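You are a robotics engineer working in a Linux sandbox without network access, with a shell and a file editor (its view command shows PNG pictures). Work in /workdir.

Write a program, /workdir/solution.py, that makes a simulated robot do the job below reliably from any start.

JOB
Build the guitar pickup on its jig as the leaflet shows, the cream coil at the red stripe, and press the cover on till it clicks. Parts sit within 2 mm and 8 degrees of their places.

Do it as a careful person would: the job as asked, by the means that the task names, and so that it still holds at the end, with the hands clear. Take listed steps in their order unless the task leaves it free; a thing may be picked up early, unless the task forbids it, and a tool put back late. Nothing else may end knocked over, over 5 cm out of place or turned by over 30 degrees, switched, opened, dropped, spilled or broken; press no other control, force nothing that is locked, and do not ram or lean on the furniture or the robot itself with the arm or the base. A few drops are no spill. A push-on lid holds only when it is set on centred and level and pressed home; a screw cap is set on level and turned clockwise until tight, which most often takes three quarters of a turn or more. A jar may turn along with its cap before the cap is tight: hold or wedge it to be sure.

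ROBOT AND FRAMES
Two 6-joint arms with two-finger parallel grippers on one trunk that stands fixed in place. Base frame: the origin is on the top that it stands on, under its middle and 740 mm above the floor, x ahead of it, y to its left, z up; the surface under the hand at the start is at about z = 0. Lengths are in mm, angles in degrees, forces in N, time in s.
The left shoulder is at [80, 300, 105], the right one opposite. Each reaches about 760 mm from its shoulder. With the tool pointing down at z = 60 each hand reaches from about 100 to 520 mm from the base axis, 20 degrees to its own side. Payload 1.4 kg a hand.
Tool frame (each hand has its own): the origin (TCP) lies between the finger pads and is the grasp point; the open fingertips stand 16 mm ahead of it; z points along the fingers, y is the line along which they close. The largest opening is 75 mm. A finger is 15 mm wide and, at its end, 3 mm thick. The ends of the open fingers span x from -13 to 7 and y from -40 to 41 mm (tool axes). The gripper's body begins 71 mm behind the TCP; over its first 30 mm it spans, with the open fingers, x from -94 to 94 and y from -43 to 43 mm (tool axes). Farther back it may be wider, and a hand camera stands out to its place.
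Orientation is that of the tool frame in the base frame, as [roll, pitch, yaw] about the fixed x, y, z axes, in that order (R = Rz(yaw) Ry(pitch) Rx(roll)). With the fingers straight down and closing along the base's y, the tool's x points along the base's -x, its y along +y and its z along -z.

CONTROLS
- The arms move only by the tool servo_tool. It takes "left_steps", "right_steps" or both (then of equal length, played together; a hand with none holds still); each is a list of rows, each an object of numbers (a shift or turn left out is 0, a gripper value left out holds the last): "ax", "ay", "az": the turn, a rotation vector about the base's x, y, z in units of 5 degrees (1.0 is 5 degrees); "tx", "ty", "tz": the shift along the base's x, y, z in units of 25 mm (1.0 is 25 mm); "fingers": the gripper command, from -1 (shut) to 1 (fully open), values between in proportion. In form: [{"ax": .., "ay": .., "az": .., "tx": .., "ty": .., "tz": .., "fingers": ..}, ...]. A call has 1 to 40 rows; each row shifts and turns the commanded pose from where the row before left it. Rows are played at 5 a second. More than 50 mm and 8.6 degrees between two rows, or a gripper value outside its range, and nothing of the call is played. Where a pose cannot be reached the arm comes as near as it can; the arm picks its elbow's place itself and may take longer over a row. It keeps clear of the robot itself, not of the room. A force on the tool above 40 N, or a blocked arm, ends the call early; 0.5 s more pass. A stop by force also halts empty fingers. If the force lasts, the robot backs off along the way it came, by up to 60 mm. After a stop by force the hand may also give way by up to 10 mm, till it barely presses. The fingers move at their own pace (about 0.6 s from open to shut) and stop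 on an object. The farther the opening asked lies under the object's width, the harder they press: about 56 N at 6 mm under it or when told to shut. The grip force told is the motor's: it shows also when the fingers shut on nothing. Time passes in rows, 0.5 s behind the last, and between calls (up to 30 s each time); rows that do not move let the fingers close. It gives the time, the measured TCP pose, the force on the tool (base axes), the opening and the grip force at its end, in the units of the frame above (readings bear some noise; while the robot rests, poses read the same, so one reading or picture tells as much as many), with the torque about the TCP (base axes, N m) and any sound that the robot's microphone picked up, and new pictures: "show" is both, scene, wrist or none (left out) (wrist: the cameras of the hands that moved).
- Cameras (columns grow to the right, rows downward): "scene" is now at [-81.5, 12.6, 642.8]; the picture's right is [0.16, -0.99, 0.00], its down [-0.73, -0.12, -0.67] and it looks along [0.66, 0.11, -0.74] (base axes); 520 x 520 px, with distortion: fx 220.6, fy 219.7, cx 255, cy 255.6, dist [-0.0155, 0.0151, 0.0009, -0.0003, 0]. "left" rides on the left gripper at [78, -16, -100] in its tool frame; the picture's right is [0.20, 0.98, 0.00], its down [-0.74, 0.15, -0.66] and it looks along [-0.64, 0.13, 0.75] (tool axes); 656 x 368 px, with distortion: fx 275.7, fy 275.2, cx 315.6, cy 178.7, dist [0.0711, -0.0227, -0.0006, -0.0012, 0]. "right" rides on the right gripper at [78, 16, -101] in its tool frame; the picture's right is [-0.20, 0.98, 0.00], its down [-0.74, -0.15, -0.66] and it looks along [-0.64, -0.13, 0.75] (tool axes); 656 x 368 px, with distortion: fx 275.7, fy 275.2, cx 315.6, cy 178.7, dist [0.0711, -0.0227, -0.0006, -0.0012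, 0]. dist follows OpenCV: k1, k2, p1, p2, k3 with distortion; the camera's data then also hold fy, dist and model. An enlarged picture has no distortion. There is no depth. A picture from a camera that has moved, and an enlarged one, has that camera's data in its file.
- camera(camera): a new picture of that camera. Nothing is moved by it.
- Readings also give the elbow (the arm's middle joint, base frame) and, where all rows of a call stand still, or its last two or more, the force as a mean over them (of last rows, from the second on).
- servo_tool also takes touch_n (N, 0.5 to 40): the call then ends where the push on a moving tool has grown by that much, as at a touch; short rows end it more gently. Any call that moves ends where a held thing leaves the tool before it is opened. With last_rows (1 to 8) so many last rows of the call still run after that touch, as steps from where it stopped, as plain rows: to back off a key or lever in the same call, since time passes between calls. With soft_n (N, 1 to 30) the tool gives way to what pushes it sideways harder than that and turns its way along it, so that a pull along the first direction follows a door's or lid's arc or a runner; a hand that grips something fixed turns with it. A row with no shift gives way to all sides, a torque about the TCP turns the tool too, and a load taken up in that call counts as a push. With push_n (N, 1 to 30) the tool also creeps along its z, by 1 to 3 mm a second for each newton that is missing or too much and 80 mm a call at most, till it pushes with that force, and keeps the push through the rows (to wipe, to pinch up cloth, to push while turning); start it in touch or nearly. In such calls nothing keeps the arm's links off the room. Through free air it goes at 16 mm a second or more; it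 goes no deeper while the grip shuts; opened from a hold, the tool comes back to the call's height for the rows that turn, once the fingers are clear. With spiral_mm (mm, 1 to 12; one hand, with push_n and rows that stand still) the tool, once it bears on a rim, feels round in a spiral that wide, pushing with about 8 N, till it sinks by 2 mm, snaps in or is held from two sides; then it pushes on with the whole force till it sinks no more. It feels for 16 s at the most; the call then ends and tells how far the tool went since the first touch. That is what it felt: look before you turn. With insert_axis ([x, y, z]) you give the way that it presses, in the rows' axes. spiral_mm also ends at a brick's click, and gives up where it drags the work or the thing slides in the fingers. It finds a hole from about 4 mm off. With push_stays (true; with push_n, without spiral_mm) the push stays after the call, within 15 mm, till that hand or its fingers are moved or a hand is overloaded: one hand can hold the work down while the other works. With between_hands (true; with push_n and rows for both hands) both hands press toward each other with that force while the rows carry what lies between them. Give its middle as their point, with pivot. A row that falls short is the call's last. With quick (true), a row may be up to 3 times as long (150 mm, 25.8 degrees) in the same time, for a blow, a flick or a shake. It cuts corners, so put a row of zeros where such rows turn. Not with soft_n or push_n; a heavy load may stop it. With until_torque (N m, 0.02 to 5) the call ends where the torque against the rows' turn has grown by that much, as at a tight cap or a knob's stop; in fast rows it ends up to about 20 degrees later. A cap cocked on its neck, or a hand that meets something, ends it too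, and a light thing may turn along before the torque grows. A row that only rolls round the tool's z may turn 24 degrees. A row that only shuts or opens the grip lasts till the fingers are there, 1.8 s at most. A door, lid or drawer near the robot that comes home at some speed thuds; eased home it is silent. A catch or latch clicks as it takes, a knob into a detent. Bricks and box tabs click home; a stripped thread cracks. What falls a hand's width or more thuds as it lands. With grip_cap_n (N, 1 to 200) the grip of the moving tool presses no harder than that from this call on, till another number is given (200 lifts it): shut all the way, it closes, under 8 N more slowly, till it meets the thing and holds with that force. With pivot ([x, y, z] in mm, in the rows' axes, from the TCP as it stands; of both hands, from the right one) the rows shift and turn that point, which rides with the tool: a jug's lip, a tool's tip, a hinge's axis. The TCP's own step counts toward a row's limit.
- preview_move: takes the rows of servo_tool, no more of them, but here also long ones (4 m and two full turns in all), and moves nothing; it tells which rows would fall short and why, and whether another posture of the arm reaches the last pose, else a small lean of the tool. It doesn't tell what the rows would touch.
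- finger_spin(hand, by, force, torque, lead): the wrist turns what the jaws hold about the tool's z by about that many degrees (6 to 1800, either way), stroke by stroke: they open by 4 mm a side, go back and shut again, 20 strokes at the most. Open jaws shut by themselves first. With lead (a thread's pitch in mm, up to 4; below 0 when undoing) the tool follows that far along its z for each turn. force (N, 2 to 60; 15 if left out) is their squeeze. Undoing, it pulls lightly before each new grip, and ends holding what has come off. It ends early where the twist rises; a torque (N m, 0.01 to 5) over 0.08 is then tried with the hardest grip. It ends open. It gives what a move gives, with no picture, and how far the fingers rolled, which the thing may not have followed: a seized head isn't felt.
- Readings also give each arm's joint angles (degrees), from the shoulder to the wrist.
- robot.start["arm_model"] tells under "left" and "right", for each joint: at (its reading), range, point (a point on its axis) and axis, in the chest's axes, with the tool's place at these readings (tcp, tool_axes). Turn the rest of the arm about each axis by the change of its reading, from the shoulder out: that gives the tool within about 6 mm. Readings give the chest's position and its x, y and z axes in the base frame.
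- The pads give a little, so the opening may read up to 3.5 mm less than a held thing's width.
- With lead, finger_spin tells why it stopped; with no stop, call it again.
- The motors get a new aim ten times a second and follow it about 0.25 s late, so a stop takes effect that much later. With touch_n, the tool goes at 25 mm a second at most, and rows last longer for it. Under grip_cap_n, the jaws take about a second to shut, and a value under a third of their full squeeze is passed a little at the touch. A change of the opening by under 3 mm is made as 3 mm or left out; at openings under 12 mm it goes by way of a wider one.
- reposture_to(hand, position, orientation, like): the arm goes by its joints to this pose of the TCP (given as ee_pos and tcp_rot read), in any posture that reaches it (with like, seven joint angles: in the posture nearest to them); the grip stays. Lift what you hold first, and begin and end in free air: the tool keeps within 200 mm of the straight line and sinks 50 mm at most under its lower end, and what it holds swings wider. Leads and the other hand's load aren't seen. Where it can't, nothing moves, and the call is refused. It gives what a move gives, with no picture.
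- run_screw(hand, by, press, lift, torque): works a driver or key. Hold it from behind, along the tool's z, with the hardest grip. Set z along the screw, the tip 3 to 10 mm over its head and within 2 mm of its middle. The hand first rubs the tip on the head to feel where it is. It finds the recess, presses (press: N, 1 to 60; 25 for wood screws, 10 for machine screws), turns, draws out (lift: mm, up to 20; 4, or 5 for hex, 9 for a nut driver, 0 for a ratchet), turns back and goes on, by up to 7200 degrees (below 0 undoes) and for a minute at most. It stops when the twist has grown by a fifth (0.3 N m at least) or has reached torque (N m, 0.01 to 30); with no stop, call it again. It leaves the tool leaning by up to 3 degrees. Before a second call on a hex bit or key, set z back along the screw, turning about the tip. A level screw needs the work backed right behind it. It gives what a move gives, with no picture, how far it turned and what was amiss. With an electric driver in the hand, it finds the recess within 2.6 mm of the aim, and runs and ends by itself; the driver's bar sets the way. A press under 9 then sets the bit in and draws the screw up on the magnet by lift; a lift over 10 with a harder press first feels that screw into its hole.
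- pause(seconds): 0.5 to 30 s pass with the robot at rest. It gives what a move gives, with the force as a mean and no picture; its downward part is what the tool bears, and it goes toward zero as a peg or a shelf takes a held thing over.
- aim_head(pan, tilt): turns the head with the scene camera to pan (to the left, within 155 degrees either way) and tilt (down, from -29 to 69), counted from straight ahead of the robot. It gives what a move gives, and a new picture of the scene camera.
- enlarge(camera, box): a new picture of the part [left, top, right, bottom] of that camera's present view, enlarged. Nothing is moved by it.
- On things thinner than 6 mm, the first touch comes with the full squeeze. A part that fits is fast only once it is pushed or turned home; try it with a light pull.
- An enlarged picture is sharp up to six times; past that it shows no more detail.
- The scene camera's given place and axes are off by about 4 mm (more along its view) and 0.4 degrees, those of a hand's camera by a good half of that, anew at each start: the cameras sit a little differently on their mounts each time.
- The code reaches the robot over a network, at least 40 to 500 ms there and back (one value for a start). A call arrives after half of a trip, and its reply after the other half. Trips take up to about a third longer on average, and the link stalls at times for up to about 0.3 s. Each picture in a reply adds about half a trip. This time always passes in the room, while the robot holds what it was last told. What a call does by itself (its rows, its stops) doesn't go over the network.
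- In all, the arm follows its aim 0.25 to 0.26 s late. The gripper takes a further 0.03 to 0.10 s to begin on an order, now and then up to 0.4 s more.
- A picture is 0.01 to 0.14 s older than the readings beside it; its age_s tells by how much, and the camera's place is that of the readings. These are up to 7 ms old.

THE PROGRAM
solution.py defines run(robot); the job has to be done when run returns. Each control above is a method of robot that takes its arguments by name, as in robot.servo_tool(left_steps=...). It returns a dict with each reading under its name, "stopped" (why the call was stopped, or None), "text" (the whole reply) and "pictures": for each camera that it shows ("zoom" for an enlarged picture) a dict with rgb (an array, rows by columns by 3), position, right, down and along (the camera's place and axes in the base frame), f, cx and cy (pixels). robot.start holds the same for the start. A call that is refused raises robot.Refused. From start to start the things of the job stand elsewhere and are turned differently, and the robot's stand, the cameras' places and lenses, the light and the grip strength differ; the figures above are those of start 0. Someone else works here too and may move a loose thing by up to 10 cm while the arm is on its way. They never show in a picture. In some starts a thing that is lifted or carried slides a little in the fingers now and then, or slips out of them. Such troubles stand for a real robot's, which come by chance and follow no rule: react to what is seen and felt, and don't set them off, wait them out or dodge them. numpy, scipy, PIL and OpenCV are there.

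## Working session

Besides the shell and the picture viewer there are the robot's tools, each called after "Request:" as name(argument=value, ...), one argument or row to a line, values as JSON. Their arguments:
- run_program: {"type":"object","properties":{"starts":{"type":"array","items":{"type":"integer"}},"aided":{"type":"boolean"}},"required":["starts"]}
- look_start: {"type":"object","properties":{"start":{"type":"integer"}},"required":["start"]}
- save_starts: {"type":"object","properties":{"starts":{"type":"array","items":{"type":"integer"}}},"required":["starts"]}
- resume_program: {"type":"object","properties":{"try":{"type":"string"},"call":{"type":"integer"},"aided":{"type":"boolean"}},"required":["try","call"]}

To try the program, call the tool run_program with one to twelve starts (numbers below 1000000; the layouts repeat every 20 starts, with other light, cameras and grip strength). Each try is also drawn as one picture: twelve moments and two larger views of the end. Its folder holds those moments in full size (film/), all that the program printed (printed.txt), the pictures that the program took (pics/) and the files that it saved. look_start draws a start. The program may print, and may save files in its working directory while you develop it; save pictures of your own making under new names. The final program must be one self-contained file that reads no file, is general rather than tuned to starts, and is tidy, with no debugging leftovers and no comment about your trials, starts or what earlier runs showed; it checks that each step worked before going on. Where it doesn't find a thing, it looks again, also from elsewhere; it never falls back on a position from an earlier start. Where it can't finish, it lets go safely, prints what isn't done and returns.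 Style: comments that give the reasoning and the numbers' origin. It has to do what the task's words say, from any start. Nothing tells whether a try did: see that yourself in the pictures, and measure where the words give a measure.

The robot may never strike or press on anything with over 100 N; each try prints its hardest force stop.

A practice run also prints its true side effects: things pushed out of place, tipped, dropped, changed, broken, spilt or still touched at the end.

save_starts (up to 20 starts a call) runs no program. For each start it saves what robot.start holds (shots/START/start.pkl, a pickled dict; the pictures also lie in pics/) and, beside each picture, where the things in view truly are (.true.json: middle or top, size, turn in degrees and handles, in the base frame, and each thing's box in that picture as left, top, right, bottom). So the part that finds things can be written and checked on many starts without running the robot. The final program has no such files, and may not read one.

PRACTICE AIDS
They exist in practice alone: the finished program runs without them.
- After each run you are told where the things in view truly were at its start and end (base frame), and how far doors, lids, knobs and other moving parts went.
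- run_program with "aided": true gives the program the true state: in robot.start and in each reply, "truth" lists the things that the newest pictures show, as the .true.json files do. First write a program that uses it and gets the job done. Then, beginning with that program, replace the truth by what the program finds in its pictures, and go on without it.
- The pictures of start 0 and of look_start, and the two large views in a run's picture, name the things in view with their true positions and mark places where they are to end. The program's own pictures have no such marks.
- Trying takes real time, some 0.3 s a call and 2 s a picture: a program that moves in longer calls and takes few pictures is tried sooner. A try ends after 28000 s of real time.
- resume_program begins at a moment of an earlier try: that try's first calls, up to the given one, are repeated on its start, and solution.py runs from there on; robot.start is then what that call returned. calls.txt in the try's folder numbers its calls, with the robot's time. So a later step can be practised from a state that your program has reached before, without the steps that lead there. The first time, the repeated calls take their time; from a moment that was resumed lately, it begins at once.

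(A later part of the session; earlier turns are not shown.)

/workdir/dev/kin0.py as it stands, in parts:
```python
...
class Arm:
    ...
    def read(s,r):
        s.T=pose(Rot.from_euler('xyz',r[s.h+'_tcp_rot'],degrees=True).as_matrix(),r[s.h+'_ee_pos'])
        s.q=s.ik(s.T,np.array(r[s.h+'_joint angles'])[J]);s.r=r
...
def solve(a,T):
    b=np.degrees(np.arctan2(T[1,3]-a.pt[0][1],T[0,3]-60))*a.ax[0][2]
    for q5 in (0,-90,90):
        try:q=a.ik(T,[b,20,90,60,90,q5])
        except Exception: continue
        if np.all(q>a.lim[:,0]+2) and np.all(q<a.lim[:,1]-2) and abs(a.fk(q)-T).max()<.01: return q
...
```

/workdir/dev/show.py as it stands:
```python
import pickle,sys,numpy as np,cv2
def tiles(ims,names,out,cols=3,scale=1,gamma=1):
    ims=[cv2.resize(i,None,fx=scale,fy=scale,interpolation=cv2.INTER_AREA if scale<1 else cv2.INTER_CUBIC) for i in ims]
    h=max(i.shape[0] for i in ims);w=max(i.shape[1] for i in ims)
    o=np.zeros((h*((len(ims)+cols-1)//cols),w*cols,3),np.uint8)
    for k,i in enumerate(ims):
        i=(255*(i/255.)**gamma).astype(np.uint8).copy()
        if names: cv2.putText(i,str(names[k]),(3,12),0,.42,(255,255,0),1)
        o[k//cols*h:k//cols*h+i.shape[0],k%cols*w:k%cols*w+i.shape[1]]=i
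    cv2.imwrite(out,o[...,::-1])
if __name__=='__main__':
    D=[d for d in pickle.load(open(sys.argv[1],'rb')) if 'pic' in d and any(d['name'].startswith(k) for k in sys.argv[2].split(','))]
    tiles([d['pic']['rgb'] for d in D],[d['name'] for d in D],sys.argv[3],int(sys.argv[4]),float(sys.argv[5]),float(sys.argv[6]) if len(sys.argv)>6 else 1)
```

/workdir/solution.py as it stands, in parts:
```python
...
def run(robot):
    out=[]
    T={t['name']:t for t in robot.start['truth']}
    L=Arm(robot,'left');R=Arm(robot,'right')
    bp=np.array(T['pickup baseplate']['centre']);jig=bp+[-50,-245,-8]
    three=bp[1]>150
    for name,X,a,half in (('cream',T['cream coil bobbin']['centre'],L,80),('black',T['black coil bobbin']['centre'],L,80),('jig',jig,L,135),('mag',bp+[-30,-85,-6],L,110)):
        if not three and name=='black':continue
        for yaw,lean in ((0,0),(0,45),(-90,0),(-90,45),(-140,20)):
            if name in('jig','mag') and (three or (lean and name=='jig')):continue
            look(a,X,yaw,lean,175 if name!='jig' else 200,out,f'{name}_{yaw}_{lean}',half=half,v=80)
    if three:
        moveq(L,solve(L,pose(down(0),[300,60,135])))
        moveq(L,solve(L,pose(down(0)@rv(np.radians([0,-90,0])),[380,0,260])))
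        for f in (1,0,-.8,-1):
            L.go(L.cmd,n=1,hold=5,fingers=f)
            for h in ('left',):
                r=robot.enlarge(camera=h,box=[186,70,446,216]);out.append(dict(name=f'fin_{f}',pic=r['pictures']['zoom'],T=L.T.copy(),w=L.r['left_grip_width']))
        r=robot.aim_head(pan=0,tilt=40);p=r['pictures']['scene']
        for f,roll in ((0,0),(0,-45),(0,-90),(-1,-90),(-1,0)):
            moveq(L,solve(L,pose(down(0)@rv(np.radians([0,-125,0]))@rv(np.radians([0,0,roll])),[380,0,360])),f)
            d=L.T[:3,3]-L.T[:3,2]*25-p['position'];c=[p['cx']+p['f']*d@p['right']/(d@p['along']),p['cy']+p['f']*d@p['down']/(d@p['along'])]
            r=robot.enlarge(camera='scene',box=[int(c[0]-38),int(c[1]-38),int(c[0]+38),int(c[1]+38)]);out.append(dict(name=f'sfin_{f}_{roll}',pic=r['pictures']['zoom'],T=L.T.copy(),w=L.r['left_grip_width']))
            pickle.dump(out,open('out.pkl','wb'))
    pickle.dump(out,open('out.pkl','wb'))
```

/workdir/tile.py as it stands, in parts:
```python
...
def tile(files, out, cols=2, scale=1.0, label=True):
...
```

View /workdir/pics/t.png

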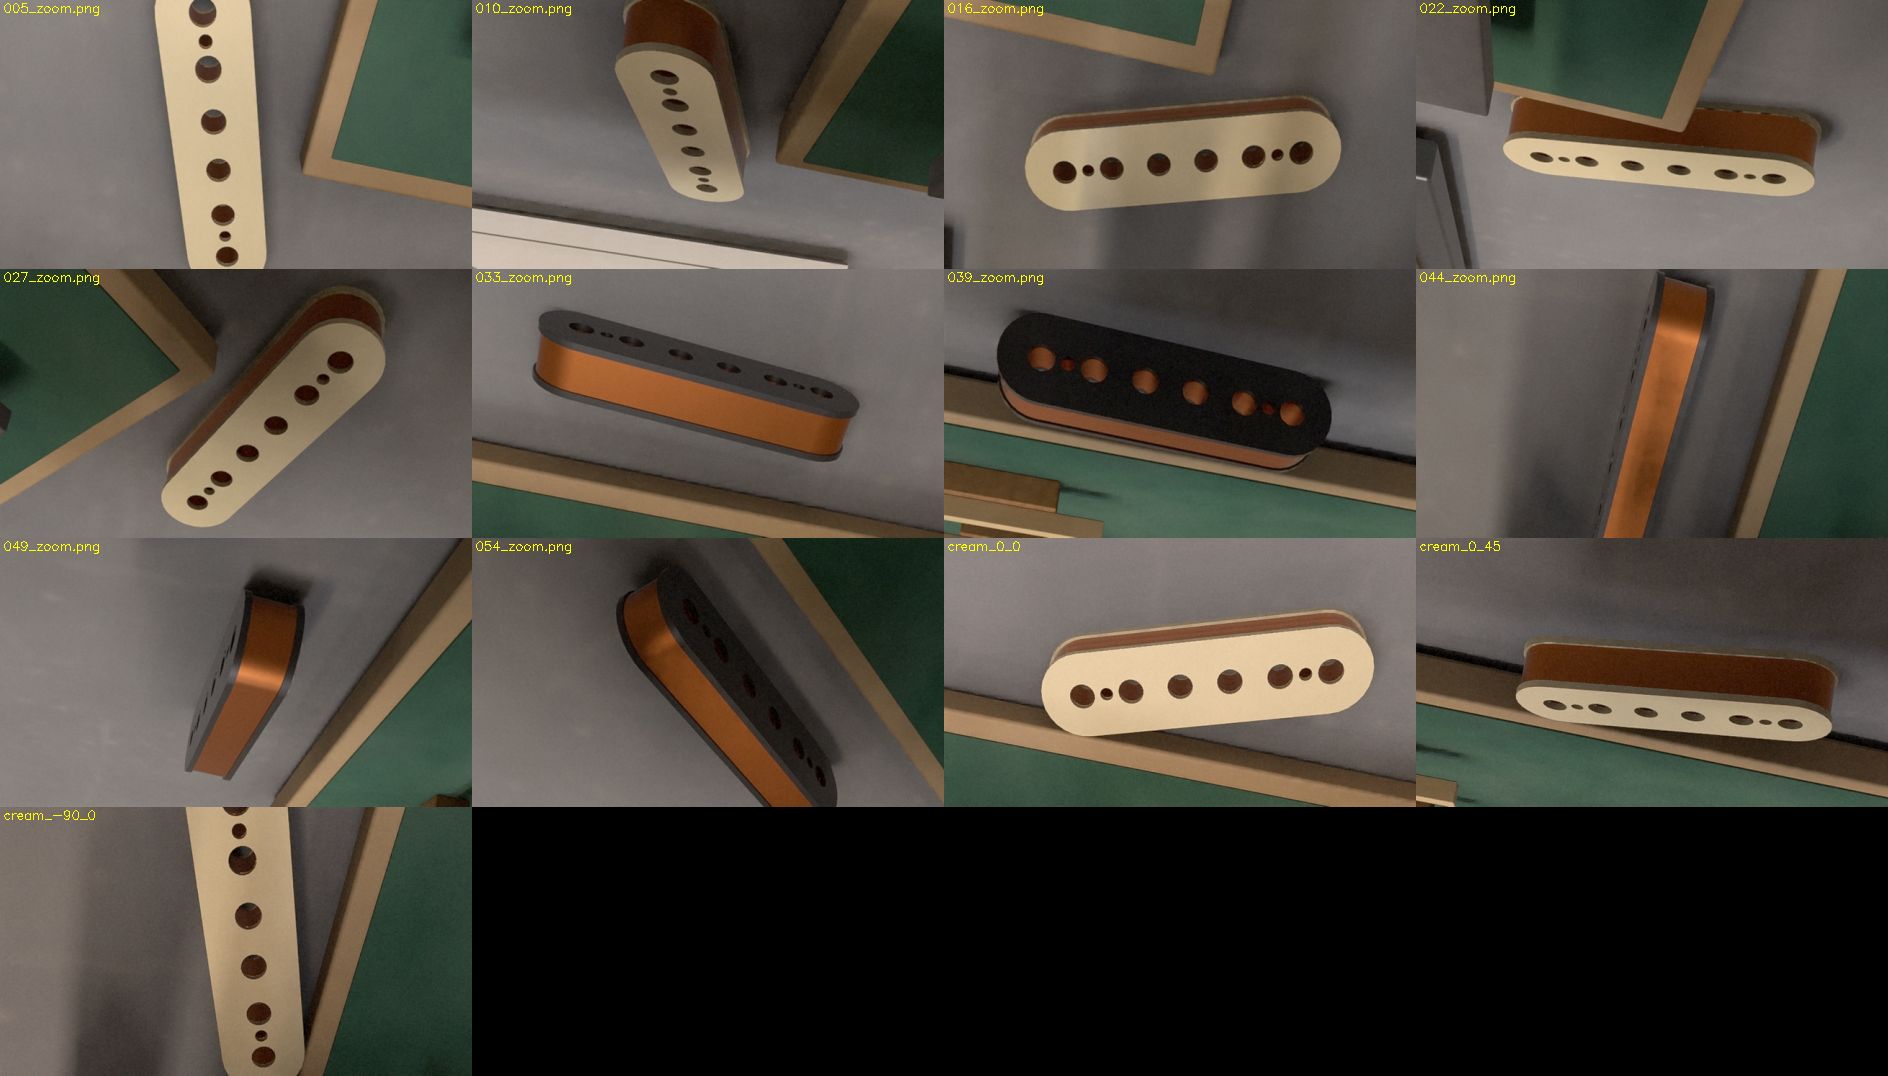

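View /workdir/pics/t2.png

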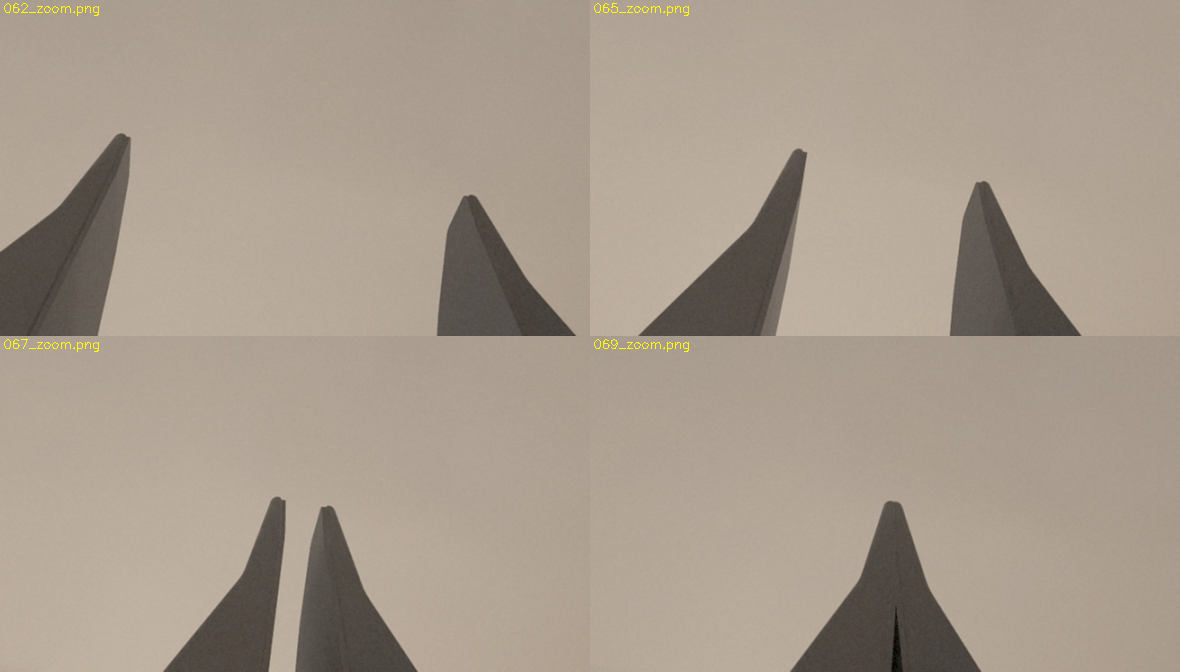

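```bash
cd /workdir
mkdir -p dev/src; cat > dev/src/a_geom.py <<'EOF'
import itertools

import cv2
import numpy as np
from scipy.spatial.transform import Rotation

EX, EY, EZ = np.eye(3)


# ---------------------------------------------------------------- poses (4 x 4, mm and degrees)

def turn(w):
    """Rotation matrix of a rotation vector given in degrees."""
    return cv2.Rodrigues(np.radians(np.asarray(w, float)))[0]


def turn_of(R):
    return Rotation.from_matrix(R).as_rotvec(degrees=True)


def pose(R=None, p=(0, 0, 0)):
    T = np.eye(4)
    if R is not None:
        T[:3, :3] = R
    T[:3, 3] = p
    return T


def at(x=0.0, y=0.0, z=0.0, yaw=0.0):
    return pose(turn([0, 0, yaw]), (x, y, z))


def inv(T):
    return pose(T[:3, :3].T, -T[:3, :3].T @ T[:3, 3])


def carry(T, X):
    return np.asarray(X, float) @ T[:3, :3].T + T[:3, 3]


def nudged(T, d):
    """T shifted by d[:3] and turned about its own origin by d[3:], in the parent's axes."""
    return pose(turn(d[3:]) @ T[:3, :3], T[:3, 3] + d[:3])


def offset(A, B):
    """The nudge that takes pose B to pose A."""
    return np.r_[A[:3, 3] - B[:3, 3], turn_of(A[:3, :3] @ B[:3, :3].T)]


def norm(v):
    return np.linalg.norm(v, axis=-1)


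def unit(v):
    v = np.asarray(v, float)
    return v / np.maximum(norm(v)[..., None], 1e-12)


def angle(u, v):
    return float(np.degrees(np.arccos(np.clip(unit(u) @ unit(v), -1, 1))))


def yaw_of(T):
    return float(np.degrees(np.arctan2(T[1, 0], T[0, 0])))


# ---------------------------------------------------------------- shapes

def rect(length, width, z, r=0.0, x=0.0, y=0.0, n=5):
    """Level outline of a rectangle with corners of radius r, anticlockwise."""
    out = []
    for k, (sx, sy) in enumerate(((1, 1), (-1, 1), (-1, -1), (1, -1))):
        for a in np.radians(90 * k + (np.linspace(0, 90, n) if r else np.zeros(1))):
            out.append((x + sx * (length / 2 - r) + r * np.cos(a), y + sy * (width / 2 - r) + r * np.sin(a), z))
    return np.array(out)


def circle(r, z, x=0.0, y=0.0, n=20):
    a = np.arange(n) * 2 * np.pi / n
    return np.c_[x + r * np.cos(a), y + r * np.sin(a), np.full(n, z)]


def stadium(length, width, z, n=13):
    a = np.radians(np.linspace(-90, 90, n))
    half = np.c_[(length - width) / 2 + width / 2 * np.cos(a), width / 2 * np.sin(a), np.full(n, z)]
    return np.r_[half, half * [-1, -1, 1]]


class Shape:
    """Convex solids (which hide things and are kept clear of) and points along visible edges.

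    An edge point has its place, its direction, the normals of the two faces that meet there, a
    weight, and whether the edge is smooth: a smooth edge shows only as part of the outline."""

    def __init__(self, step):
        self.step, self.solids, self.corners = step, [], []
        self.edges = np.zeros((0, 14))

    def _edge(self, a, b, n1, n2, weight, smooth):
        length = norm(b - a)
        n = max(1, int(length / self.step + 0.47))
        X = a + (np.arange(n)[:, None] + 0.5) / n * (b - a)
        rest = np.r_[unit(b - a), n1, n2, weight * min(1.0, length / self.step), smooth]
        self.edges = np.r_[self.edges, np.c_[X, np.tile(rest, (n, 1))]]

    def body(self, *rings, weight=1.0, solid=True, skip=()):
        """A convex body through level outlines, lowest first; rings in skip show no edge."""
        n = len(rings[0])
        sides = []
        for lo, hi in zip(rings, rings[1:]):
            sides.append(unit(np.cross(np.roll(hi, -1, 0) - lo, hi - np.roll(lo, -1, 0))))
        faces = [np.tile(-EZ, (n, 1))] + sides + [np.tile(EZ, (n, 1))]
        for k, ring in enumerate(rings if weight else ()):
            for i in range(n):
                if k not in skip:
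                    n1, n2 = faces[k][i], faces[k + 1][i]
                    self._edge(ring[i], ring[(i + 1) % n], n1, n2, weight, n1 @ n2 > 0.9)
                if k and norm(ring[i] - rings[k - 1][i]) > 2:
                    n1, n2 = faces[k][i - 1], faces[k][i]
                    self._edge(rings[k - 1][i], ring[i], n1, n2, weight, n1 @ n2 > 0.8)
        if solid:
            A = np.vstack(sides + [-EZ, EZ])
            V = np.vstack(rings)
            self.solids.append((A, (A @ V.T).max(1), (V.max(0) + V.min(0)) / 2, norm(np.ptp(V, axis=0)) / 2))
            self.corners.append(V)
        return self

    def block(self, length, width, z0, z1, x=0.0, y=0.0, **how):
        return self.body(rect(length, width, z0, x=x, y=y), rect(length, width, z1, x=x, y=y), **how)

    def mark(self, ring, normal=EZ, weight=1.0):
        """A closed line on a face: a hole's rim or a painted patch."""
        for a, b in zip(ring, np.roll(ring, -1, 0)):
            self._edge(a, b, normal, normal, weight, False)
        return self

    def gap(self, X):
        """Distance of points from the solids, below 0 inside (too small off edges and corners)."""
        return np.min([(X @ A.T - b).max(1) for A, b, _, _ in self.solids], axis=0)

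    def hides(self, eye, X, margin):
        """Which points lie behind a solid, as seen from the eye; the solids are grown by margin."""
        D = X - eye
        hidden = np.zeros(len(X), bool)
        reach = norm(D)
        for A, b, middle, radius in self.solids:
            along = D @ (middle - eye) / reach
            near = np.flatnonzero(norm(middle - eye) ** 2 - along ** 2 < (radius + 2 + margin) ** 2)
            if len(near):
                rate = D[near] @ A.T
                rate[np.abs(rate) < 1e-9] = 1e-9
                t = (b + margin - A @ eye) / rate
                enter = np.where(rate < 0, t, 0).max(1)
                hidden[near] |= enter < np.where(rate > 0, t, 1).min(1).clip(None, 1)
        return hidden
EOF
cat > dev/src/c_view.py <<'EOF'
# ---------------------------------------------------------------- pictures

class View:
    """A picture without distortion and the camera's pose T (x right, y down, z along the view)."""

    def __init__(self, picture):
        self.f, self.c = picture["f"], np.array([picture["cx"], picture["cy"]], float)
        rgb = np.ascontiguousarray(picture["rgb"], np.uint8)
        if picture.get("dist") is not None:
            K = np.array([[self.f, 0, self.c[0]], [0, picture["fy"], self.c[1]], [0, 0, 1]])
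            square = K.copy()
            square[1, 1] = self.f
            maps = cv2.initUndistortRectifyMap(K, np.asarray(picture["dist"], float), None, square,
                                               rgb.shape[1::-1], cv2.CV_32FC1)
            rgb = cv2.remap(rgb, *maps, cv2.INTER_CUBIC, borderMode=cv2.BORDER_REPLICATE)
        self.rgb = rgb
        self.size = np.array(rgb.shape[1::-1])
        self.image = cv2.GaussianBlur(rgb.astype(np.float32), (0, 0), 0.7)
        axes = np.array([picture["right"], picture["down"], picture["along"]], float).T
        self.told = pose(Rotation.from_matrix(axes).as_matrix(), picture["position"])
        self.T = self.told.copy()
        self.maps = {}

    def pixel(self, X):
        Y = (np.asarray(X, float) - self.T[:3, 3]) @ self.T[:3, :3]
        return self.c + self.f * Y[..., :2] / np.maximum(Y[..., 2:], 1.0)

    def ray(self, uv):
        d = (np.asarray(uv, float) - self.c) / self.f
        return np.concatenate([d, np.ones_like(d[..., :1])], -1) @ self.T[:3, :3].T

    def on_level(self, uv, z):
        d = self.ray(uv)
        return self.T[:3, 3] + d * ((z - self.T[2, 3]) / d[..., 2])[..., None]

    def holds(self, uv, border=3):
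        return np.all((uv >= border) & (uv < self.size - border), axis=-1)

    def scale(self, X):
        """Pixels to the millimetre at that place."""
        return self.f / max(1.0, (X - self.T[:3, 3]) @ self.T[:3, 2])

    def colours(self, uv, image=None):
        uv = np.asarray(uv, np.float32)
        flat = uv.reshape(-1, 2)
        pad = np.zeros((-len(flat) % 512, 2), np.float32)
        out = cv2.remap(self.image if image is None else image, np.r_[flat, pad].reshape(-1, 512, 2), None,
                        cv2.INTER_LINEAR, borderMode=cv2.BORDER_REPLICATE)
        return out.reshape(len(flat) + len(pad), -1)[:len(flat)].reshape(uv.shape[:-1] + (-1,))

    def edge_maps(self, shrink):
        """For eight directions: how clearly (0 to 1) an edge crosses it at each pixel."""
        if shrink not in self.maps:
            small = cv2.resize(self.image, None, fx=1 / shrink, fy=1 / shrink, interpolation=cv2.INTER_AREA)
            light = cv2.GaussianBlur(small, (0, 0), 1.5).mean(2) + DARK
            gx, gy = (cv2.Sobel(small, cv2.CV_32F, k, 1 - k) / 8 for k in (1, 0))
            xx, xy, yy = (cv2.GaussianBlur((a * b).mean(2), (0, 0), 0.6) / light ** 2
                          for a, b in ((gx, gx), (gx, gy), (gy, gy)))
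            out = []
            for a in np.arange(8) * np.pi / 8:
                across = np.cos(2 * a) * (xx - yy) + 2 * np.sin(2 * a) * xy
                out.append(np.maximum(across, 0) / (xx + yy + CLEAR_EDGE ** 2))
            self.maps[shrink] = np.array(out, np.float32)
        return self.maps[shrink]


DARK = 30.0          # grey levels added to the brightness that contrast is divided by: shadows are grainy
FAINT_EDGE = 0.008   # contrast per pixel that the grain alone seldom reaches
CLEAR_EDGE = 0.025   # contrast per pixel from which an edge counts in full


def seen_edges(view, shape, T, screens=(), most=700):
    """Edge points of the shape at pose T that the view can show: (rows, pixels, normals in the picture).

    screens are (shape, pose, margin) of other things that may stand in the way."""
    E = shape.edges
    eye = carry(inv(T), view.T[:3, 3])
    ray = unit(eye - E[:, :3])
    a, b = (ray * E[:, 6:9]).sum(1), (ray * E[:, 9:12]).sum(1)
    rows = np.flatnonzero(np.where(E[:, 13] > 0, a * b < 0, np.maximum(a, b) > 0.1))
    X = carry(T, E[rows, :3])
    keep = view.holds(view.pixel(X)) & ((X - view.T[:3, 3]) @ view.T[:3, 2] > 20)
    rows = rows[keep]
    if len(rows) > most:
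        rows = rows[np.linspace(0, len(rows) - 1, most).astype(int)]
    rows = rows[~shape.hides(eye, E[rows, :3], -0.08)]
    X = carry(T, E[rows, :3])
    for other, place, margin in screens:
        back = inv(place)
        keep = ~other.hides(carry(back, view.T[:3, 3]), carry(back, X), margin)
        rows, X = rows[keep], X[keep]
    uv = view.pixel(X)
    along = view.pixel(X + 0.2 * E[rows, 3:6] @ T[:3, :3].T) - uv
    return rows, uv, unit(along)[:, ::-1] * [1, -1]


def edges_near(view, uv, normal, reach):
    """The three best edges within reach pixels along each normal: (distances, clearness 0 to 1)."""
    s = np.arange(-np.ceil(reach) - 2, np.ceil(reach) + 2.1)
    side = normal[:, ::-1] * [1, -1]
    P = uv[:, None, None] + s[None, :, None, None] * normal[:, None, None] \
        + np.array([-1.3, 0, 1.3])[None, None, :, None] * side[:, None, None]
    line = view.colours(P).mean(2)
    slope = norm(line[:, 2:] - line[:, :-2]) / (2 * 3 ** 0.5)
    lo, mid, hi = slope[:, :-2], slope[:, 1:-1], slope[:, 2:]
    contrast = mid / (line[:, 2:-2].mean(2) + DARK)
    clear = np.where((mid >= lo) & (mid > hi) & (contrast > FAINT_EDGE),
                     contrast ** 2 / (contrast ** 2 + CLEAR_EDGE ** 2), 0)
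    where = s[2:-2] + 0.5 * (lo - hi) / np.minimum(lo - 2 * mid + hi, -1e-6)
    best = np.argsort(-clear * np.exp(-0.5 * (s[2:-2] / reach) ** 2), axis=1)[:, :3]
    return np.take_along_axis(where, best, 1), np.take_along_axis(clear, best, 1)


def best_shift(view, uv, normal, weight, reach, shrink=2):
    """The shift in pixels, up to reach, that lays the edge points best on the picture's edges."""
    maps = view.edge_maps(shrink)
    r = int(np.ceil(reach / shrink))
    maps = np.pad(maps, ((0, 0), (r + 1, r + 1), (r + 1, r + 1)))
    way = np.round(np.arctan2(normal[:, 1], normal[:, 0]) / (np.pi / 8)).astype(int) % 8
    total = np.zeros((2 * r + 1, 2 * r + 1), np.float32)
    for k, (u, v), w in zip(way, np.round((uv + 0.5) / shrink - 0.5).astype(int) + 1, weight):
        total += w * maps[k, v:v + 2 * r + 1, u:u + 2 * r + 1]
    s = np.arange(-r, r + 1) / r
    total = cv2.GaussianBlur(total, (0, 0), 0.7) * (1 - 0.12 * (s[None] ** 2 + s[:, None] ** 2))
    v, u = np.unravel_index(total.argmax(), total.shape)
    return np.array([u - r, v - r]) * float(shrink), total[v, u] / max(weight.sum(), 1e-6)


class Fit:
    """A fitted pose T, the share of its visible edges that the pictures confirm, and its covariance."""

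    def __init__(self, T, share=0.0, count=0, cov=None):
        self.T, self.share, self.count = T, share, count
        self.cov = np.eye(6) * 1e4 if cov is None else cov


def spread(shift, tilt, yaw=None, height=None):
    """Covariance of a nudge from its standard deviations."""
    return np.diag(np.square([shift, shift, shift if height is None else height,
                              tilt, tilt, tilt if yaw is None else yaw])).astype(float)


def settle(T, cov, gather, reaches, prior=None):
    """Gauss-Newton fit of the pose T to edges, held toward the prior pose with covariance cov.

    gather(T, reach) gives, per edge point, the slope of its place in the picture by the nudge of T,
    the distances and clearness of the edges near it, and its weight."""
    prior = T if prior is None else prior
    stiff = np.linalg.inv(cov)
    share, count, H = 0.0, 0, stiff
    for reach in reaches:
        found = gather(T, reach)
        if not found:
            return Fit(T)
        slope, where, clear, weight = (np.concatenate(part) for part in zip(*found))
        away, d = offset(T, prior), np.zeros(6)
        for width in (0.7 * reach, 0.5 * reach, 0.35 * reach, 0.35 * reach):
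            miss = where - (slope @ d)[:, None]
            liking = clear / (1 + (miss / max(width, 0.6)) ** 2) ** 2
            pick = liking.argmax(1)[:, None]
            miss, liking = (np.take_along_axis(x, pick, 1)[:, 0] for x in (miss, liking))
            # Neighbouring points share their errors, so each counts as if good to 1.5 px only.
            w = weight * liking / max(1.5, width) ** 2
            H = (slope.T * w) @ slope + stiff
            d += np.linalg.solve(H, slope.T @ (w * miss) - stiff @ (away + d))
        T = nudged(T, d)
        hit = (np.minimum(1, 2 * clear) * np.exp(-0.5 * (where - (slope @ d)[:, None]) ** 2 / 0.8 ** 2)).max(1)
        share, count = float(weight @ hit / weight.sum()), float(weight.sum())
    return Fit(T, share, count, np.linalg.inv(H))


def edge_terms(view, shape, T, screens, reach, pivot, sign):
    """One view's part of a fit; the nudge turns about pivot, and sign is -1 where it moves the camera."""
    rows, uv, normal = seen_edges(view, shape, T, screens)
    if len(rows) < 3:
        return []
    X = carry(T, shape.edges[rows, :3])
    Y = carry(inv(view.T), X)
    g = np.c_[normal, -(normal * Y[:, :2]).sum(1) / Y[:, 2]] * (view.f / Y[:, 2:]) @ view.T[:3, :3].T
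    slope = sign * np.c_[g, np.radians(np.cross(X - pivot, g))]
    return [(slope, *edges_near(view, uv, normal, reach), shape.edges[rows, 12])]


def fit_thing(shape, T, cov, sights, reaches=(6, 4, 2.5, 2), prior=None):
    """Pose of a thing from sights, which are (view, screens) with the cameras' poses known."""
    def gather(T, reach):
        return [term for view, screens in sights
                for term in edge_terms(view, shape, T, screens, reach, T[:3, 3], 1)]
    return settle(T, cov, gather, reaches, prior)


def fit_mount(views, T, cov, marks, screens_at, reaches=(6, 4, 2.5, 2), prior=None):
    """Pose T of what carries the views' camera, from marks: (shape, pose) of things that stand still."""
    links = [inv(T) @ view.T for view in views]

    def gather(T, reach):
        out = []
        for view, link in zip(views, links):
            view.T = T @ link
            for shape, place in marks:
                out += edge_terms(view, shape, place, screens_at(T, shape), reach, T[:3, 3], -1)
        return out
    fit = settle(T, cov, gather, reaches, prior)
    for view, link in zip(views, links):
        view.T = fit.T @ link
    return fit


def slid(view, T, shift, level=False):
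    """Pose T moved so that it shows shift pixels off: at its height (level) or at its depth."""
    p = T[:3, 3]
    uv = view.pixel(p) + shift
    q = view.on_level(uv, p[2]) if level else view.T[:3, 3] + view.ray(uv) * view.f / view.scale(p)
    return pose(T[:3, :3], q)
EOF
cat > dev/lib.py <<'EOF'
import glob,os,pickle,json,time,sys
_d=os.path.dirname(os.path.abspath(__file__))
for _f in sorted(glob.glob(_d+'/src/*.py')): exec(compile(open(_f).read(),_f,'exec'))
np.set_printoptions(precision=2,suppress=True,linewidth=170)
sys.path.insert(0,_d)
from show import tiles
def loadpic(f):
    p=json.load(open(f[:-4]+'.json'));p['rgb']=cv2.imread(f)[...,::-1];return p
def draw(view,items,up=1,gamma=.75,im=None):
    if im is None:
        im=cv2.resize(view.rgb,None,fx=up,fy=up,interpolation=cv2.INTER_CUBIC);im=(255*(im/255.)**gamma).astype(np.uint8)
    C=[(0,255,0),(255,0,255),(0,255,255),(255,255,0),(255,80,0),(80,120,255)]
    for k,it in enumerate(items):
        rows,uv,n=seen_edges(view,it[0],it[1],it[2] if len(it)>2 else (),most=3000)
        for u,v in np.round((uv+.5)*up-.5).astype(int): im[v,u]=C[k%6]; im[v,min(u+1,im.shape[1]-1)]=C[k%6]
    return im
EOF
python3 - <<'EOF'
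import json,glob
seen=set()
for f in glob.glob('/workdir/shots/*/pics/*.true.json')+glob.glob('/workdir/runs/*/truth.json'):
    T=json.load(open(f));T=T['things'] if isinstance(T,dict) else T
    for t in T:
        if t['name'] not in seen and ('board' in t['name'] or 'jig' in t['name'] or 'leaf' in t['name'] or 'tray' in t['name']): print(t)
        seen.add(t['name'])
print(seen)
EOF
cat > dev/m0.py <<'EOF'
from lib import *
# rectified top views from the scene zooms of start 0, 4 px/mm, with a grid, for first dimensions
def rect_view(f,c,z,half,k):
    v=View(loadpic(f));a=np.arange(-half[0],half[0],1/k);b=np.arange(-half[1],half[1],1/k)
    X=np.stack(np.broadcast_arrays(c[0]-b[:,None],c[1]-a[None,:],z),-1)
    im=v.colours(v.pixel(X)).clip(0,255).astype(np.uint8).copy()
    for x in range(-half[0],half[0],10):
        cv2.line(im,((x+half[0])*k,0),((x+half[0])*k,8),(255,255,0));cv2.putText(im,str(x),((x+half[0])*k-8,18),0,.3,(255,255,0))
    for y in range(-half[1],half[1],10):
        cv2.line(im,(0,(y+half[1])*k),(8,(y+half[1])*k),(255,255,0));cv2.putText(im,str(-y),(9,(y+half[1])*k+3),0,.3,(255,255,0))
    return im
P='/workdir/runs/002_start0/pics/'
tiles([rect_view(P+'006_zoom.png',(300,80),16,(80,50),4),rect_view(P+'008_zoom.png',(305,-125),20,(110,100),3),rect_view(P+'007_zoom.png',(305,285),20,(110,100),3)],None,'/workdir/pics/t.png',3)
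EOF
cd dev; python3 m0.py
```

```text
{'name': 'coil parts board', 'centre': [306.0, 275.0, 14.0], 'size': [190.0, 170.0, 28.0], 'yaw': -100.0, 'tilt': 0, 'foot_top_z': [0.0, 28.0], 'box': [155, 235, 225, 286]}
{'name': 'yellow scrap tray', 'centre': [215.0, -632.0, 13.0], 'size': [100.0, 130.0, 26.0], 'yaw': -90.0, 'tilt': 0, 'foot_top_z': [0.0, 26.0], 'box': [375, 191, 419, 224]}
{'open pickup cover', 'cream coil bobbin', 'black coil bobbin', 'red mini plug', 'pickup baseplate', 'blue mini plug', 'blue harness lead', 'maple spacer', 'coil parts board', 'yellow scrap tray', 'gold pole piece', 'silver pole piece', 'red harness lead', 'bar magnet'}
```

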